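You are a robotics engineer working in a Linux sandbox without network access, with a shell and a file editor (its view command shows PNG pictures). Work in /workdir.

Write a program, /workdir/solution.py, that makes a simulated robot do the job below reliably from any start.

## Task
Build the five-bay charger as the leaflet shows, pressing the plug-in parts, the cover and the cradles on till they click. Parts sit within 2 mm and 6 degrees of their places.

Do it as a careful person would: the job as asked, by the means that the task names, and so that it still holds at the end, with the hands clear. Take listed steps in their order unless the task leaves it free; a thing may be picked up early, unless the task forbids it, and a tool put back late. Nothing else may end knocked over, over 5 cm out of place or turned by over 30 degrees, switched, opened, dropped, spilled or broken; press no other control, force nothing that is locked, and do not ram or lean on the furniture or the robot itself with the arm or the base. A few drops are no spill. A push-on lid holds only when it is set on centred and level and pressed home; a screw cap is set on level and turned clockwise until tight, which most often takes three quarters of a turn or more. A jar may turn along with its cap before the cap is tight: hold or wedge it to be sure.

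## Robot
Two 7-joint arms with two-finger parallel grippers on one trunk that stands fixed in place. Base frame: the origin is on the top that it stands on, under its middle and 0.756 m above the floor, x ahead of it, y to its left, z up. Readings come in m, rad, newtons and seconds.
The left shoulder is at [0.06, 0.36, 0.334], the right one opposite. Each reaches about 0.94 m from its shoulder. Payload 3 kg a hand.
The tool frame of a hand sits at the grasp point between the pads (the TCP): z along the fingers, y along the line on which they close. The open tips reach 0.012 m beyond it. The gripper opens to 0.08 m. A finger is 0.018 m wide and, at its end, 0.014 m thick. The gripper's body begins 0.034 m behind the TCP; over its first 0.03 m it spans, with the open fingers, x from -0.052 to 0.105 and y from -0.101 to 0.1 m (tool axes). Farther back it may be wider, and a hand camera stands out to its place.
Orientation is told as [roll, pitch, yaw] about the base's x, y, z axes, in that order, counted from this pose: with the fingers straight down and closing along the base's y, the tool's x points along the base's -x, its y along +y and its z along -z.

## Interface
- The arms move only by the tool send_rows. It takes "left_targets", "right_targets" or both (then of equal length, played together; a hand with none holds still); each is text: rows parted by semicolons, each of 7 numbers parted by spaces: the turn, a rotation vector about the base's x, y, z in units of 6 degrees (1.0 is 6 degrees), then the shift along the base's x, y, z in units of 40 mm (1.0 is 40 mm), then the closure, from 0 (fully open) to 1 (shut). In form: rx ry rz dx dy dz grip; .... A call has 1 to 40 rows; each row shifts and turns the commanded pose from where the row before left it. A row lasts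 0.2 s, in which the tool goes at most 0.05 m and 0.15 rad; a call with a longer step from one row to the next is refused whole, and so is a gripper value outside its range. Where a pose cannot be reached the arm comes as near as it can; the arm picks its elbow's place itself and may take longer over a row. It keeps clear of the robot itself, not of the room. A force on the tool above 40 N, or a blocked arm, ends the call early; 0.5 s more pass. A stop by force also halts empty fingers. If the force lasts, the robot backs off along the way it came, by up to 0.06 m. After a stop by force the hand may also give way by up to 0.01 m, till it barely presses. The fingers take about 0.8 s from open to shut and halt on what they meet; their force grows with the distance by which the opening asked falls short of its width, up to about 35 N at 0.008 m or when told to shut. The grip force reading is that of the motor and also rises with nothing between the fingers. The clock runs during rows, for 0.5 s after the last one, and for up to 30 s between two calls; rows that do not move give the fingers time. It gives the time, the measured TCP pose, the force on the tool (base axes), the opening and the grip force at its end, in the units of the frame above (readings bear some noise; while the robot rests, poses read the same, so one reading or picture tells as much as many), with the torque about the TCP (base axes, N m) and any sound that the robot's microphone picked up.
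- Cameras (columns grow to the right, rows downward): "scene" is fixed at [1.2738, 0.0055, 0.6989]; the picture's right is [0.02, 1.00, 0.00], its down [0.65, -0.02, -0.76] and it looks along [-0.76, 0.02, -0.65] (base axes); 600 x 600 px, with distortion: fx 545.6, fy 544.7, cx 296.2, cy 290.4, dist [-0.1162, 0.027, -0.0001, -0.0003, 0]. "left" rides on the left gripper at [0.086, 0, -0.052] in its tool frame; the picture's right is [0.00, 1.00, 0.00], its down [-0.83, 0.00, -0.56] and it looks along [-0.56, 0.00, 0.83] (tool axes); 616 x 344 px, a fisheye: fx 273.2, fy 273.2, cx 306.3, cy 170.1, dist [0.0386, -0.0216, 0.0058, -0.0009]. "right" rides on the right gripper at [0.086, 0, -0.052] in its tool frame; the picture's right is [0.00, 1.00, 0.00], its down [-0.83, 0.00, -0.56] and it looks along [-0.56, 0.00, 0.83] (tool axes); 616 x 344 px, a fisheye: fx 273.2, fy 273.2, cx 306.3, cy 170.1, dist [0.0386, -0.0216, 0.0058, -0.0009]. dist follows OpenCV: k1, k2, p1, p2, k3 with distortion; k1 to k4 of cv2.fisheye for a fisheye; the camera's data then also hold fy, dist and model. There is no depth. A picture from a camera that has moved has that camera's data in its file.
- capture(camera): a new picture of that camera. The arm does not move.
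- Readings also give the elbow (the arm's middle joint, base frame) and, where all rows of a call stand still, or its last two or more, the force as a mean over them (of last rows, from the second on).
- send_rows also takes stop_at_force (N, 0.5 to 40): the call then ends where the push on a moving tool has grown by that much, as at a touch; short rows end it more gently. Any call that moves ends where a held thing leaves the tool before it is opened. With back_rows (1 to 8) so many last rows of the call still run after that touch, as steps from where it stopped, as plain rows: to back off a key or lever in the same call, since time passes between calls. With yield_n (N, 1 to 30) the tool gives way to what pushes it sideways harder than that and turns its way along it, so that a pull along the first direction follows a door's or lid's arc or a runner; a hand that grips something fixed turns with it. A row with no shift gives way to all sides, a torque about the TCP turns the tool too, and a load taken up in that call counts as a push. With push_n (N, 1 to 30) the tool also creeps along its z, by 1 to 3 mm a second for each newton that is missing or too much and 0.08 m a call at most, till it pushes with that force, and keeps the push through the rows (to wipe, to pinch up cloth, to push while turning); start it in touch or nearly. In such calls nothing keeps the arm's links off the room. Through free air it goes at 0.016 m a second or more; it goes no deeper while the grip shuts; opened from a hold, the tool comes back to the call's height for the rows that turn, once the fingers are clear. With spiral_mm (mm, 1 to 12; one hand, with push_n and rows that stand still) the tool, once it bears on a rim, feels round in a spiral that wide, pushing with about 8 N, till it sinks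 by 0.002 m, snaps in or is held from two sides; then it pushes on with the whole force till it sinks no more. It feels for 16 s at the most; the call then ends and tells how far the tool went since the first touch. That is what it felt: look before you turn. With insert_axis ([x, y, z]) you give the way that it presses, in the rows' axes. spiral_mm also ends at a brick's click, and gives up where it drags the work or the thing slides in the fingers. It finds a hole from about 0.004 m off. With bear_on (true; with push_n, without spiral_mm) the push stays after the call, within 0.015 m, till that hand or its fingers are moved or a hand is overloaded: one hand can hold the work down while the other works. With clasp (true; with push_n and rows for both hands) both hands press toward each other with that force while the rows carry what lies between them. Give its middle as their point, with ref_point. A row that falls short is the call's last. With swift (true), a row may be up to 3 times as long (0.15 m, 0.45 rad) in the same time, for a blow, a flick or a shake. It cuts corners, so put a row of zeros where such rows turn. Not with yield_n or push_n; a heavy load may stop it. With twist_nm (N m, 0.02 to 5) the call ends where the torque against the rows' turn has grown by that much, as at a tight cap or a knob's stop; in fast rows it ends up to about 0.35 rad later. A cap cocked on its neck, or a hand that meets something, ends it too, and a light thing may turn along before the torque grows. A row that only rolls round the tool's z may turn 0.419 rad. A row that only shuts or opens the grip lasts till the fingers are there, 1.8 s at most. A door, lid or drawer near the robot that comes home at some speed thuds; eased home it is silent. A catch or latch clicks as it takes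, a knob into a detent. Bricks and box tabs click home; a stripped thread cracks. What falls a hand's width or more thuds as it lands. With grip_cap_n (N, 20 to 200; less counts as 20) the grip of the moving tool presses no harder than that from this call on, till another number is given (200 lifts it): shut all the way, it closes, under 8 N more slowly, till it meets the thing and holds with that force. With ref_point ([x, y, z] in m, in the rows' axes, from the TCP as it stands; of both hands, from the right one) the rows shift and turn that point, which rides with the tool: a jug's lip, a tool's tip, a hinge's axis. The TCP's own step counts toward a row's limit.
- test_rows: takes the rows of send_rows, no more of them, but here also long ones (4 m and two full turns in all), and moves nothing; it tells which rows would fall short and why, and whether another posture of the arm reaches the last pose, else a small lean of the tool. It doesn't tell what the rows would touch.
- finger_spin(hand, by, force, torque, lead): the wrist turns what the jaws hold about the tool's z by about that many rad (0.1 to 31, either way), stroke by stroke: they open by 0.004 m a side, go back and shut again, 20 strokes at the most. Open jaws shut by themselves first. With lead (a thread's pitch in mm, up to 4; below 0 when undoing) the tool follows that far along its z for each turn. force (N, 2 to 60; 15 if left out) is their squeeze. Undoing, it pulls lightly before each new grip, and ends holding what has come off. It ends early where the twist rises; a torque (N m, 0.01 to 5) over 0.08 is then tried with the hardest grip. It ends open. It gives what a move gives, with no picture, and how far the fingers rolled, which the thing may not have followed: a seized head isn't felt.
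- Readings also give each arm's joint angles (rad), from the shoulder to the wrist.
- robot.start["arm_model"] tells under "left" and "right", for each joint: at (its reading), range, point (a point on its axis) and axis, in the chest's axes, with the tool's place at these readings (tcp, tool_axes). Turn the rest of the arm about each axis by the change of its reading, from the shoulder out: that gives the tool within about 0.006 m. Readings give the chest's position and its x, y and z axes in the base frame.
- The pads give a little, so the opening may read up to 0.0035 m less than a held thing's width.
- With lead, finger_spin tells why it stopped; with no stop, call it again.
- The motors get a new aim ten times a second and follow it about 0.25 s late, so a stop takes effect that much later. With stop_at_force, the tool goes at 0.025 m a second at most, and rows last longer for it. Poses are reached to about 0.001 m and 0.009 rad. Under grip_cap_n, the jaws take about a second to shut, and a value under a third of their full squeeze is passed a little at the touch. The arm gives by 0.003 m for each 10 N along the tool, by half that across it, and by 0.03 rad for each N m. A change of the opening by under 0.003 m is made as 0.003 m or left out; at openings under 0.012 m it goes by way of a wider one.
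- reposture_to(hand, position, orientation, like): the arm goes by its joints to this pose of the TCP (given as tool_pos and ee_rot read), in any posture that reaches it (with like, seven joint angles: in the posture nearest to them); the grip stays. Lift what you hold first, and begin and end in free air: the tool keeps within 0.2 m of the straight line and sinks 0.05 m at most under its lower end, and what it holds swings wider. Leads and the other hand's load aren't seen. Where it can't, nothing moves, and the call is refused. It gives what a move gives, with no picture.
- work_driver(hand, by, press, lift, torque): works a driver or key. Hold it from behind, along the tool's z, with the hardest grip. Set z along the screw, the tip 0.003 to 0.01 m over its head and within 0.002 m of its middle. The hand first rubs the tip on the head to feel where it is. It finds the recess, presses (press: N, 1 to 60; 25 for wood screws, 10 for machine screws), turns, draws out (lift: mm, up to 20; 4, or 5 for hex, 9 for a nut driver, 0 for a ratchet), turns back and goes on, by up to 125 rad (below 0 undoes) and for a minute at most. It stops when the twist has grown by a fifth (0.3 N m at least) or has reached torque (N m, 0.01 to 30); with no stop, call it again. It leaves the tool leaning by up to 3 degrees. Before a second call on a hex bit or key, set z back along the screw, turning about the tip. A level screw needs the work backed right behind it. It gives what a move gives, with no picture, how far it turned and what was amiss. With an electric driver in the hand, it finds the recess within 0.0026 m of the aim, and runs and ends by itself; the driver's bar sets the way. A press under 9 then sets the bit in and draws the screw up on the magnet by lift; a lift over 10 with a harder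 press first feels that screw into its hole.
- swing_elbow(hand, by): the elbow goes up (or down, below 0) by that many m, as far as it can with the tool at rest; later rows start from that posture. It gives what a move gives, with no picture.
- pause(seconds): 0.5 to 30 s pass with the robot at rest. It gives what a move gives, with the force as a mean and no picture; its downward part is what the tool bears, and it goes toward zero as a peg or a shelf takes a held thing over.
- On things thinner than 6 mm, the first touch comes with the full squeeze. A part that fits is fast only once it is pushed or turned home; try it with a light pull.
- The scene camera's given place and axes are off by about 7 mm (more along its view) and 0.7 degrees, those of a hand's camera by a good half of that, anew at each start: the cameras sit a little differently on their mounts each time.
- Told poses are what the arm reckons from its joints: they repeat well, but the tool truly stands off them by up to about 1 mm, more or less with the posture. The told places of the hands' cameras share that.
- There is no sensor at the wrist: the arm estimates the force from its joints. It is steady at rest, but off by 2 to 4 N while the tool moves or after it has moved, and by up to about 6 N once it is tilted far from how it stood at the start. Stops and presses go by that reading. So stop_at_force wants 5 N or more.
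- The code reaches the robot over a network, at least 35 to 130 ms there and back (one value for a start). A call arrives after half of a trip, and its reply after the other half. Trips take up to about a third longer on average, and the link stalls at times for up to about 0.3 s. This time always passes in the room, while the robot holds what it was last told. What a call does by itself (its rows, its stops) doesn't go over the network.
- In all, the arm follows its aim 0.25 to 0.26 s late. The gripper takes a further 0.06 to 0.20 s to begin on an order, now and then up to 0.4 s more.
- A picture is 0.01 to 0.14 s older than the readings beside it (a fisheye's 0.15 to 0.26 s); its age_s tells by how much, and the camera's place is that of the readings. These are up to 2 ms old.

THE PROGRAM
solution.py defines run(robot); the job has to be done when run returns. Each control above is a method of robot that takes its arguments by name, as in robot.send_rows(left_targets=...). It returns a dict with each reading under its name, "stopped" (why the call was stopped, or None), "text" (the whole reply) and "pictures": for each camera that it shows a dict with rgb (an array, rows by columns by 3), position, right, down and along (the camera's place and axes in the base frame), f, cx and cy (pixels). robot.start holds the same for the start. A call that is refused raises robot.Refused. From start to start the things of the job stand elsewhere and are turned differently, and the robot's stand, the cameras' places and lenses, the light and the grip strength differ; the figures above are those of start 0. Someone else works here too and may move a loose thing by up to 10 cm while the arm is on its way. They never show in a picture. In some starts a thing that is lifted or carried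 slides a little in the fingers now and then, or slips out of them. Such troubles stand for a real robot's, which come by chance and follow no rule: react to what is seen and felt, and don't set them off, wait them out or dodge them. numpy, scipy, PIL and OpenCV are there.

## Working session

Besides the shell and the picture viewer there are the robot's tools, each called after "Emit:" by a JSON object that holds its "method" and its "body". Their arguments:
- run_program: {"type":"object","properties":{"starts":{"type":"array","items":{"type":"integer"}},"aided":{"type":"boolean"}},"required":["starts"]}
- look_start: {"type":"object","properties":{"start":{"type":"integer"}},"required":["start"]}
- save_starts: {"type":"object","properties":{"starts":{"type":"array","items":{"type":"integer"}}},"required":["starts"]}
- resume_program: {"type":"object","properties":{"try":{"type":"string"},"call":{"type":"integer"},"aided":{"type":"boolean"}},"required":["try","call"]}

Start 0 reads:
clock: 0.0
left_tool_pos: [0.5053, 0.2404, 0.2407]
left_ee_rot: [0.0, 0.002, 0.0]
left_ft_force: [0.0, 0.0, 0.0]
left_wrist_torque: [0.0, 0.0, 0.0]
left_opening: 0.0799
left_grasp_force: 0.1
left_joint angles: [-0.157, -0.14, 0.419, 2.475, 0.08, 0.798, 0.202]
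left_elbow: [0.0952, 0.3318, 0.657]
right_tool_pos: [0.5234, -0.2102, 0.3188]
right_ee_rot: [0.002, 0.0, 0.0]
right_ft_force: [0.0, 0.0, 0.0]
right_wrist_torque: [0.0, 0.0, 0.0]
right_opening: 0.0799
right_grasp_force: 0.0
right_joint angles: [0.195, -0.166, 0.113, 2.295, 0.023, 1.012, 0.295]
right_elbow: [0.0861, -0.345, 0.659]
chest position: [0.0, 0.0, 0.3339]
chest axes: [[1.0, 0.0, 0.0], [0.0, 1.0, 0.0], [0.0, 0.0, 1.0]]
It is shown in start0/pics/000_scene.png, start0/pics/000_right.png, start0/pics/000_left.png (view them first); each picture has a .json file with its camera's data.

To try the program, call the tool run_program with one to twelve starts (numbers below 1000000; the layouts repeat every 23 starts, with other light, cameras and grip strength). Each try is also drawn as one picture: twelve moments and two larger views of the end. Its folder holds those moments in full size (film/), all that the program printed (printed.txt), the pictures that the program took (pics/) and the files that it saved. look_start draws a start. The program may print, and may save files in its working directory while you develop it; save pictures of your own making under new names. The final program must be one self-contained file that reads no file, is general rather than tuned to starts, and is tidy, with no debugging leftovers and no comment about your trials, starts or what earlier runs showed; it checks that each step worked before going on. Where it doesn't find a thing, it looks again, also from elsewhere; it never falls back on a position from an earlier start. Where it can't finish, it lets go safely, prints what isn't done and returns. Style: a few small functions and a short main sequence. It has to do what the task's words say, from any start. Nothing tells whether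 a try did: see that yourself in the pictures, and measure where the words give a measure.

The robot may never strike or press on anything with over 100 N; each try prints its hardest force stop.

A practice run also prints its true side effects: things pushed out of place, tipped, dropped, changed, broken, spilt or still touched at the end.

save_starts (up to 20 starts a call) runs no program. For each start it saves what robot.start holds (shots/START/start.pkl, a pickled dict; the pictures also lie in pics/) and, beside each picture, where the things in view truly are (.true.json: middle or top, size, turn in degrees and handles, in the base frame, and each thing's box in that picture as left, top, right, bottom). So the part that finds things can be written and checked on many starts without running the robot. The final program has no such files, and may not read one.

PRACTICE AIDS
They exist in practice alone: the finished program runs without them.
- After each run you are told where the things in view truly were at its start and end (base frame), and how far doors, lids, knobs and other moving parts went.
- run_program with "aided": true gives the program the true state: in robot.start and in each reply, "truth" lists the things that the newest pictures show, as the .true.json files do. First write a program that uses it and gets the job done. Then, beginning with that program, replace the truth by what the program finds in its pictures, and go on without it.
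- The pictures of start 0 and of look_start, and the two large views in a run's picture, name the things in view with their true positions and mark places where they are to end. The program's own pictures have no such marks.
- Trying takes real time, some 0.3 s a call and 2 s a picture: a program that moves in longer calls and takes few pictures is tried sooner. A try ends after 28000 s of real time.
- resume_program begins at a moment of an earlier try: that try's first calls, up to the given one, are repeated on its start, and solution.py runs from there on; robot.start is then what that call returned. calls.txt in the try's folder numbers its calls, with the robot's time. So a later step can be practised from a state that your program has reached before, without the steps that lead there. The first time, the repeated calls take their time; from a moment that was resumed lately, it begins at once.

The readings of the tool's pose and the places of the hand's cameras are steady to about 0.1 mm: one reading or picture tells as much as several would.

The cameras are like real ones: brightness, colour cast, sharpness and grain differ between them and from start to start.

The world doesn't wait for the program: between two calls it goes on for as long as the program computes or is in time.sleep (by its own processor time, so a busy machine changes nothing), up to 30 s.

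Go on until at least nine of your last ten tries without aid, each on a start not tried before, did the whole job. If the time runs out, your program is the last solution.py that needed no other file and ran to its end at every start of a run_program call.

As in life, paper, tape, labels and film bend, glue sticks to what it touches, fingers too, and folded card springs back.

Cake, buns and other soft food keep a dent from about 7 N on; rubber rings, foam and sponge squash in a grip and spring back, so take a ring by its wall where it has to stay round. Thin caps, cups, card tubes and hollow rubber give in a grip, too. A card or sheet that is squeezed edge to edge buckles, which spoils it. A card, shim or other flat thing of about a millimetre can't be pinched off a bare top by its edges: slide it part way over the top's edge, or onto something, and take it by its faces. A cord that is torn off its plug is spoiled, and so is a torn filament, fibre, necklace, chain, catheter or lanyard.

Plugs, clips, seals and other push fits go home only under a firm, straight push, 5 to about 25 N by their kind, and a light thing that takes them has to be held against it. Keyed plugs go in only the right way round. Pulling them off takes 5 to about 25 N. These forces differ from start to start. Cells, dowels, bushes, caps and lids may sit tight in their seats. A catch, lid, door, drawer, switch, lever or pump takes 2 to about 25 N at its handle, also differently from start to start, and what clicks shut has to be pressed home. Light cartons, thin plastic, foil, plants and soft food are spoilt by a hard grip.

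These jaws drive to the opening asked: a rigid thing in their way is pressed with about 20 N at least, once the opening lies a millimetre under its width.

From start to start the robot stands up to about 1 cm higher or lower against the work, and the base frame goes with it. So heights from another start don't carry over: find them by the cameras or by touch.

```bash
cd /workdir; ls -laR . | head -50; cat start0/pics/*.json; nproc; free -g; python3 -c "import cv2, scipy, numpy; print(cv2.__version__, scipy.__version__, numpy.__version__)"; pip list 2>/dev/null
```

```text
.:
total 16
drwxr-xr-x  4 agent agent 4096 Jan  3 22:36 .
drwxr-xr-x 22 root  root  4096 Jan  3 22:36 ..
drwxr-xr-x  2 agent agent 4096 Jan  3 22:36 pics
drwxr-xr-x  3 agent agent 4096 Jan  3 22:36 start0

./pics:
total 8
drwxr-xr-x 2 agent agent 4096 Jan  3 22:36 .
drwxr-xr-x 4 agent agent 4096 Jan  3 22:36 ..

./start0:
total 12
drwxr-xr-x 3 agent agent 4096 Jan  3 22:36 .
drwxr-xr-x 4 agent agent 4096 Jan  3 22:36 ..
drwxr-xr-x 2 agent agent 4096 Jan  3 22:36 pics

./start0/pics:
total 1116
drwxr-xr-x 2 agent agent   4096 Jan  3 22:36 .
drwxr-xr-x 3 agent agent   4096 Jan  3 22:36 ..
-rw-r--r-- 1 agent agent    273 Jan  1  1970 000_left.json
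-rw-r--r-- 1 agent agent 329709 Jan  1  1970 000_left.png
-rw-r--r-- 1 agent agent    271 Jan  1  1970 000_right.json
-rw-r--r-- 1 agent agent 311380 Jan  1  1970 000_right.png
-rw-r--r-- 1 agent agent    276 Jan  1  1970 000_scene.json
-rw-r--r-- 1 agent agent 474175 Jan  1  1970 000_scene.png
{"position": [0.4185, 0.2412, 0.2936], "right": [-0.0007, 1.0, -0.0004], "down": [0.8278, 0.0008, 0.5611], "along": [0.5611, 0.0001, -0.8278], "f": 273.2, "cx": 306.3, "cy": 170.1, "fy": 273.2, "dist": [0.0386, -0.0216, 0.0058, -0.0009], "model": "fisheye", "age_s": 0.248}{"position": [0.4378, -0.2117, 0.3706], "right": [-0.0008, 1.0, 0.0006], "down": [0.8269, 0.0003, 0.5624], "along": [0.5624, 0.001, -0.8269], "f": 273.2, "cx": 306.3, "cy": 170.1, "fy": 273.2, "dist": [0.0386, -0.0216, 0.0058, -0.0009], "model": "fisheye", "age_s": 0.22}{"position": [1.2738, 0.0055, 0.6989], "right": [0.0234, 0.9997, 0.0], "down": [0.6461, -0.0151, -0.7631], "along": [-0.7629, 0.0178, -0.6463], "f": 545.6, "cx": 296.2, "cy": 290.4, "fy": 544.7, "dist": [-0.1162, 0.027, -0.0001, -0.0003, 0], "model": "radial", "age_s": 0.025}2
               total        used        free      shared  buff/cache   available
Mem:               3           0           3           0           0           3
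Swap:              0           0           0
4.12.0 1.16.1 2.3.5
```

View /workdir/start0/pics/000_scene.png

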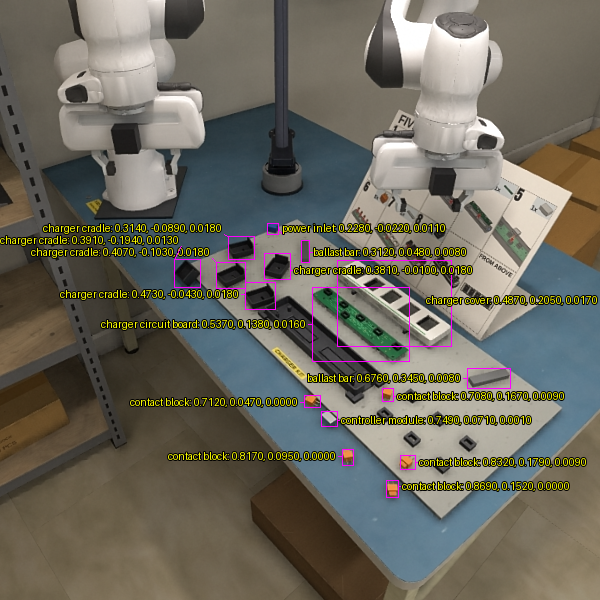

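View /workdir/start0/pics/000_right.png

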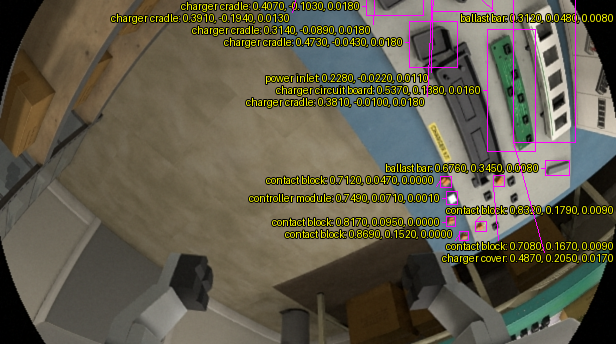

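View /workdir/start0/pics/000_left.png

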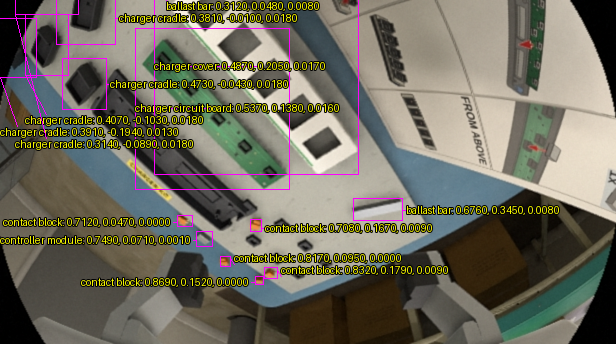

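Emit:
{"method": "save_starts", "body": {"starts": [0,1,2,3,4,5,6,7,8,9,10,11,12,13,14,15,16,17,18,19]}}

```text
shots/0: start.pkl, pics/000_scene.true.json, pics/000_right.true.json, pics/000_left.true.json
shots/1: start.pkl, pics/000_scene.true.json, pics/000_right.true.json, pics/000_left.true.json
shots/2: start.pkl, pics/000_scene.true.json, pics/000_right.true.json, pics/000_left.true.json
shots/3: start.pkl, pics/000_scene.true.json, pics/000_right.true.json, pics/000_left.true.json
shots/4: start.pkl, pics/000_scene.true.json, pics/000_right.true.json, pics/000_left.true.json
shots/5: start.pkl, pics/000_scene.true.json, pics/000_right.true.json, pics/000_left.true.json
shots/6: start.pkl, pics/000_scene.true.json, pics/000_right.true.json, pics/000_left.true.json
shots/7: start.pkl, pics/000_scene.true.json, pics/000_right.true.json, pics/000_left.true.json
shots/8: start.pkl, pics/000_scene.true.json, pics/000_right.true.json, pics/000_left.true.json
shots/9: start.pkl, pics/000_scene.true.json, pics/000_right.true.json, pics/000_left.true.json
shots/10: start.pkl, pics/000_scene.true.json, pics/000_right.true.json, pics/000_left.true.json
shots/11: start.pkl, pics/000_scene.true.json, pics/000_right.true.json, pics/000_left.true.json
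shots/12: start.pkl, pics/000_scene.true.json, pics/000_right.true.json, pics/000_left.true.json
shots/13: start.pkl, pics/000_scene.true.json, pics/000_right.true.json, pics/000_left.true.json
shots/14: start.pkl, pics/000_scene.true.json, pics/000_right.true.json, pics/000_left.true.json
shots/15: start.pkl, pics/000_scene.true.json, pics/000_right.true.json, pics/000_left.true.json
shots/16: start.pkl, pics/000_scene.true.json, pics/000_right.true.json, pics/000_left.true.json
shots/17: start.pkl, pics/000_scene.true.json, pics/000_right.true.json, pics/000_left.true.json
shots/18: start.pkl, pics/000_scene.true.json, pics/000_right.true.json, pics/000_left.true.json
shots/19: start.pkl, pics/000_scene.true.json, pics/000_right.true.json, pics/000_left.true.json
```

```bash
cd /workdir; ls -R shots | head -30; cat shots/0/pics/*scene.true.json
```

```text
shots:
0
1
10
11
12
13
14
15
16
17
18
19
2
3
4
5
6
7
8
9

shots/0:
pics
start.pkl

shots/0/pics:
000_left.json
000_left.png
000_left.true.json
{"time_s": 0.0, "things": [{"name": "power inlet", "centre": [0.228, -0.022, 0.011], "size": [0.014, 0.022, 0.015], "yaw": 155.0, "tilt": 0, "foot_top_z": [0.003, 0.018], "box": [267, 223, 278, 234]}, {"name": "ballast bar", "centre": [0.312, 0.048, 0.008], "size": [0.07, 0.016, 0.01], "yaw": -1.0, "tilt": 0, "foot_top_z": [0.003, 0.013], "box": [301, 240, 309, 262]}, {"name": "ballast bar", "centre": [0.676, 0.345, 0.008], "size": [0.07, 0.016, 0.01], "yaw": -75.0, "tilt": 0, "foot_top_z": [0.003, 0.013], "box": [467, 368, 510, 388]}, {"name": "charger circuit board", "centre": [0.537, 0.138, 0.016], "size": [0.218, 0.04, 0.009], "yaw": 37.0, "tilt": 0, "foot_top_z": [0.011, 0.02], "box": [312, 287, 409, 361]}, {"name": "contact block", "centre": [0.832, 0.179, 0.009], "size":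 [0.014, 0.012, 0.024], "yaw": -141.0, "tilt": 90, "foot_top_z": [0.003, 0.015], "box": [400, 455, 415, 469]}, {"name": "contact block", "centre": [0.869, 0.152, 0.0], "size": [0.014, 0.012, 0.024], "yaw": -91.0, "tilt": 90, "foot_top_z": [-0.006, 0.006], "box": [386, 480, 398, 497]}, {"name": "contact block", "centre": [0.712, 0.047, 0.0], "size": [0.014, 0.012, 0.024], "yaw": 149.0, "tilt": 90, "foot_top_z": [-0.006, 0.006], "box": [304, 395, 320, 407]}, {"name": "contact block", "centre": [0.708, 0.167, 0.009], "size": [0.014, 0.012, 0.024], "yaw": 66.0, "tilt": 90, "foot_top_z": [0.003, 0.015], "box": [382, 388, 393, 401]}, {"name": "contact block", "centre": [0.817, 0.095, 0.0], "size": [0.014, 0.012, 0.024], "yaw": 101.0, "tilt": 90, "foot_top_z": [-0.006, 0.006], "box": [342, 449, 353, 465]}, {"name": "controller module", "centre": [0.749, 0.071, 0.001], "size": [0.022, 0.014, 0.014], "yaw": 38.0, "tilt": 0, "foot_top_z": [-0.006, 0.008], "box": [321, 411, 337, 426]}, {"name": "charger cover", "centre": [0.487, 0.205, 0.017], "size": [0.25, 0.058, 0.02], "yaw": 37.0, "tilt": 0, "foot_top_z": [0.007, 0.027], "box": [337, 260, 451, 346]}, {"name": "charger cradle", "centre": [0.473, -0.043, 0.018], "size": [0.038, 0.048, 0.029], "yaw": 26.0, "tilt": 0, "foot_top_z": [0.003, 0.032], "box": [245, 282, 275, 309]}, {"name": "charger cradle", "centre": [0.407, -0.103, 0.018], "size": [0.038, 0.048, 0.029], "yaw": 37.0, "tilt": 0, "foot_top_z": [0.003, 0.032], "box": [216, 262, 245, 288]}, {"name": "charger cradle", "centre": [0.391, -0.194, 0.013], "size": [0.038, 0.048, 0.029], "yaw": -53.0, "tilt": 34, "foot_top_z": [-0.009, 0.036], "box": [174, 259, 200, 287]}, {"name": "charger cradle", "centre": [0.314, -0.089, 0.018], "size": [0.038, 0.048, 0.029], "yaw": 24.0, "tilt":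 0, "foot_top_z": [0.003, 0.032], "box": [228, 236, 254, 259]}, {"name": "charger cradle", "centre": [0.381, -0.01, 0.018], "size": [0.038, 0.048, 0.029], "yaw": 66.0, "tilt": 0, "foot_top_z": [0.003, 0.032], "box": [264, 253, 290, 279]}]}
```

Emit:
{"method": "save_starts", "body": {"starts": [20,21,22,23,24,25,26,27,28,29,30,31,32,33,34,35,36,37,38,39]}}

```text
shots/20: start.pkl, pics/000_scene.true.json, pics/000_right.true.json, pics/000_left.true.json
shots/21: start.pkl, pics/000_scene.true.json, pics/000_right.true.json, pics/000_left.true.json
shots/22: start.pkl, pics/000_scene.true.json, pics/000_right.true.json, pics/000_left.true.json
shots/23: start.pkl, pics/000_scene.true.json, pics/000_right.true.json, pics/000_left.true.json
shots/24: start.pkl, pics/000_scene.true.json, pics/000_right.true.json, pics/000_left.true.json
shots/25: start.pkl, pics/000_scene.true.json, pics/000_right.true.json, pics/000_left.true.json
shots/26: start.pkl, pics/000_scene.true.json, pics/000_right.true.json, pics/000_left.true.json
shots/27: start.pkl, pics/000_scene.true.json, pics/000_right.true.json, pics/000_left.true.json
shots/28: start.pkl, pics/000_scene.true.json, pics/000_right.true.json, pics/000_left.true.json
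shots/29: start.pkl, pics/000_scene.true.json, pics/000_right.true.json, pics/000_left.true.json
shots/30: start.pkl, pics/000_scene.true.json, pics/000_right.true.json, pics/000_left.true.json
shots/31: start.pkl, pics/000_scene.true.json, pics/000_right.true.json, pics/000_left.true.json
shots/32: start.pkl, pics/000_scene.true.json, pics/000_right.true.json, pics/000_left.true.json
shots/33: start.pkl, pics/000_scene.true.json, pics/000_right.true.json, pics/000_left.true.json
shots/34: start.pkl, pics/000_scene.true.json, pics/000_right.true.json, pics/000_left.true.json
shots/35: start.pkl, pics/000_scene.true.json, pics/000_right.true.json, pics/000_left.true.json
shots/36: start.pkl, pics/000_scene.true.json, pics/000_right.true.json, pics/000_left.true.json
shots/37: start.pkl, pics/000_scene.true.json, pics/000_right.true.json, pics/000_left.true.json
shots/38: start.pkl, pics/000_scene.true.json, pics/000_right.true.json, pics/000_left.true.json
shots/39: start.pkl, pics/000_scene.true.json, pics/000_right.true.json, pics/000_left.true.json
```

```bash
cd /workdir; mkdir -p v; cat > mont.py <<'E'
import cv2,numpy as np,sys
def mont(ims,cols):
    h=max(i.shape[0] for i in ims);w=max(i.shape[1] for i in ims)
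    rows=(len(ims)+cols-1)//cols
    o=np.zeros((rows*h,cols*w,3),np.uint8)
    for k,i in enumerate(ims): o[k//cols*h:k//cols*h+i.shape[0],k%cols*w:k%cols*w+i.shape[1]]=i
    return o
if __name__=='__main__':
    out=sys.argv[1];cols=int(sys.argv[2]);s=float(sys.argv[3])
    cv2.imwrite(out,mont([cv2.resize(cv2.imread(f),None,fx=s,fy=s,interpolation=cv2.INTER_CUBIC) for f in sys.argv[4:]],cols))
E
python3 mont.py v/a.png 3 1 shots/{0,1,2,3,4,5}/pics/000_scene.png
python3 mont.py v/b.png 3 1 shots/{6,7,8,9,10,11}/pics/000_scene.png
python3 mont.py v/c.png 3 1 shots/{12,13,14,15,16,17}/pics/000_scene.png
python3 -c "
import pickle
d=pickle.load(open('shots/0/start.pkl','rb'))
for k,v in d.items():
    if k!='pictures': print(k,':',v)
print({k:(v if k!='rgb' else v.shape) for k,v in d['pictures']['left'].items()})
"
```

```text
stopped : None
text : clock: 0.0
left_tool_pos: [0.5053, 0.2404, 0.2407]
left_ee_rot: [0.0, 0.002, 0.0]
left_ft_force: [0.0, 0.0, 0.0]
left_wrist_torque: [0.0, 0.0, 0.0]
left_opening: 0.0799
left_grasp_force: 0.1
left_joint angles: [-0.157, -0.14, 0.419, 2.475, 0.08, 0.798, 0.202]
left_elbow: [0.0952, 0.3318, 0.657]
right_tool_pos: [0.5234, -0.2102, 0.3188]
right_ee_rot: [0.002, 0.0, 0.0]
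right_ft_force: [0.0, 0.0, 0.0]
right_wrist_torque: [0.0, 0.0, 0.0]
right_opening: 0.0799
right_grasp_force: 0.0
right_joint angles: [0.195, -0.166, 0.113, 2.295, 0.023, 1.012, 0.295]
right_elbow: [0.0861, -0.345, 0.659]
chest position: [0.0, 0.0, 0.3339]
chest axes: [[1.0, 0.0, 0.0], [0.0, 1.0, 0.0], [0.0, 0.0, 1.0]]
clock : 0.0
left_tool_pos : [0.5053, 0.2404, 0.2407]
left_ee_rot : [0.0, 0.002, 0.0]
left_ft_force : [0.0, 0.0, 0.0]
left_wrist_torque : [0.0, 0.0, 0.0]
left_opening : 0.0799
left_grasp_force : 0.1
left_joint angles : [-0.157, -0.14, 0.419, 2.475, 0.08, 0.798, 0.202]
left_elbow : [0.0952, 0.3318, 0.657]
right_tool_pos : [0.5234, -0.2102, 0.3188]
right_ee_rot : [0.002, 0.0, 0.0]
right_ft_force : [0.0, 0.0, 0.0]
right_wrist_torque : [0.0, 0.0, 0.0]
right_opening : 0.0799
right_grasp_force : 0.0
right_joint angles : [0.195, -0.166, 0.113, 2.295, 0.023, 1.012, 0.295]
right_elbow : [0.0861, -0.345, 0.659]
chest position : [0.0, 0.0, 0.3339]
chest axes : [[1.0, 0.0, 0.0], [0.0, 1.0, 0.0], [0.0, 0.0, 1.0]]
arm_model : {'left': {'at': [-0.15691, -0.14032, 0.41905, 2.47523, 0.07976, 0.79744, 0.20263], 'range': [[-2.86234, 2.86234], [-1.72788, 1.72788], [-2.86234, 2.86234], [0.10472, 3.03687], [-2.86234, 2.86234], [-0.57596, 3.12414], [-3.64774, 2.07694]], 'point': [[0.06, 0.36, 0.0], [0.06, 0.36, 0.0], [0.0163, 0.3531, 0.3129], [0.0953, 0.3316, 0.3235], [0.4192, 0.2584, 0.1137], [0.4192, 0.2584, 0.1137], [0.5053, 0.2407, 0.0066]], 'axis': [[0.0, 0.0, -1.0], [-0.1563, 0.9877, 0.0], [0.1382, 0.0219, -0.9902], [0.2551, 0.9652, 0.0569], [-0.7002, 0.1438, 0.6993], [0.2012, 0.9796, 0.0], [0.001, -0.0002, 1.0]], 'slides': [False, False, False, False, False, False, False], 'tcp': [0.5052, 0.2407, -0.0934], 'tool_axes': [[-1.0, -0.0001, 0.001], [-0.0001, 1.0, 0.0002], [-0.001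, 0.0002, -1.0]]}, 'right': {'at': [0.19583, -0.16616, 0.11275, 2.29441, 0.02304, 1.01159, 0.29461], 'range': [[-2.86234, 2.86234], [-1.72788, 1.72788], [-2.86234, 2.86234], [0.10472, 3.03687], [-2.86234, 2.86234], [-0.57596, 3.12414], [-3.64774, 2.07694]], 'point': [[0.06, -0.36, 0.0], [0.06, -0.36, 0.0], [0.0088, -0.3702, 0.3117], [0.0862, -0.3453, 0.3252], [0.4391, -0.236, 0.1917], [0.4391, -0.236, 0.1917], [0.5233, -0.2103, 0.0848]], 'axis': [[0.0, 0.0, 1.0], [-0.1946, 0.9809, 0.0], [-0.1622, -0.0322, 0.9862], [-0.3023, 0.953, -0.0186], [0.8113, 0.247, -0.5298], [-0.2907, 0.9568, 0.0009], [0.0005, 0.0011, -1.0]], 'slides': [False, False, False, False, False, False, False], 'tcp': [0.5234, -0.2102, -0.0152], 'tool_axes': [[-1.0, -0.0003, -0.0005], [-0.0003, 1.0, 0.0011], [0.0005, 0.0011, -1.0]]}}
{'position': array([0.4185, 0.2412, 0.2936]), 'right': array([-7.e-04,  1.e+00, -4.e-04]), 'down': array([8.278e-01, 8.000e-04, 5.611e-01]), 'along': array([ 5.611e-01,  1.000e-04, -8.278e-01]), 'f': 273.2, 'cx': 306.3, 'cy': 170.1, 'fy': 273.2, 'dist': array([ 0.0386, -0.0216,  0.0058, -0.0009]), 'model': 'fisheye', 'age_s': 0.248, 'rgb': (344, 616, 3)}
```

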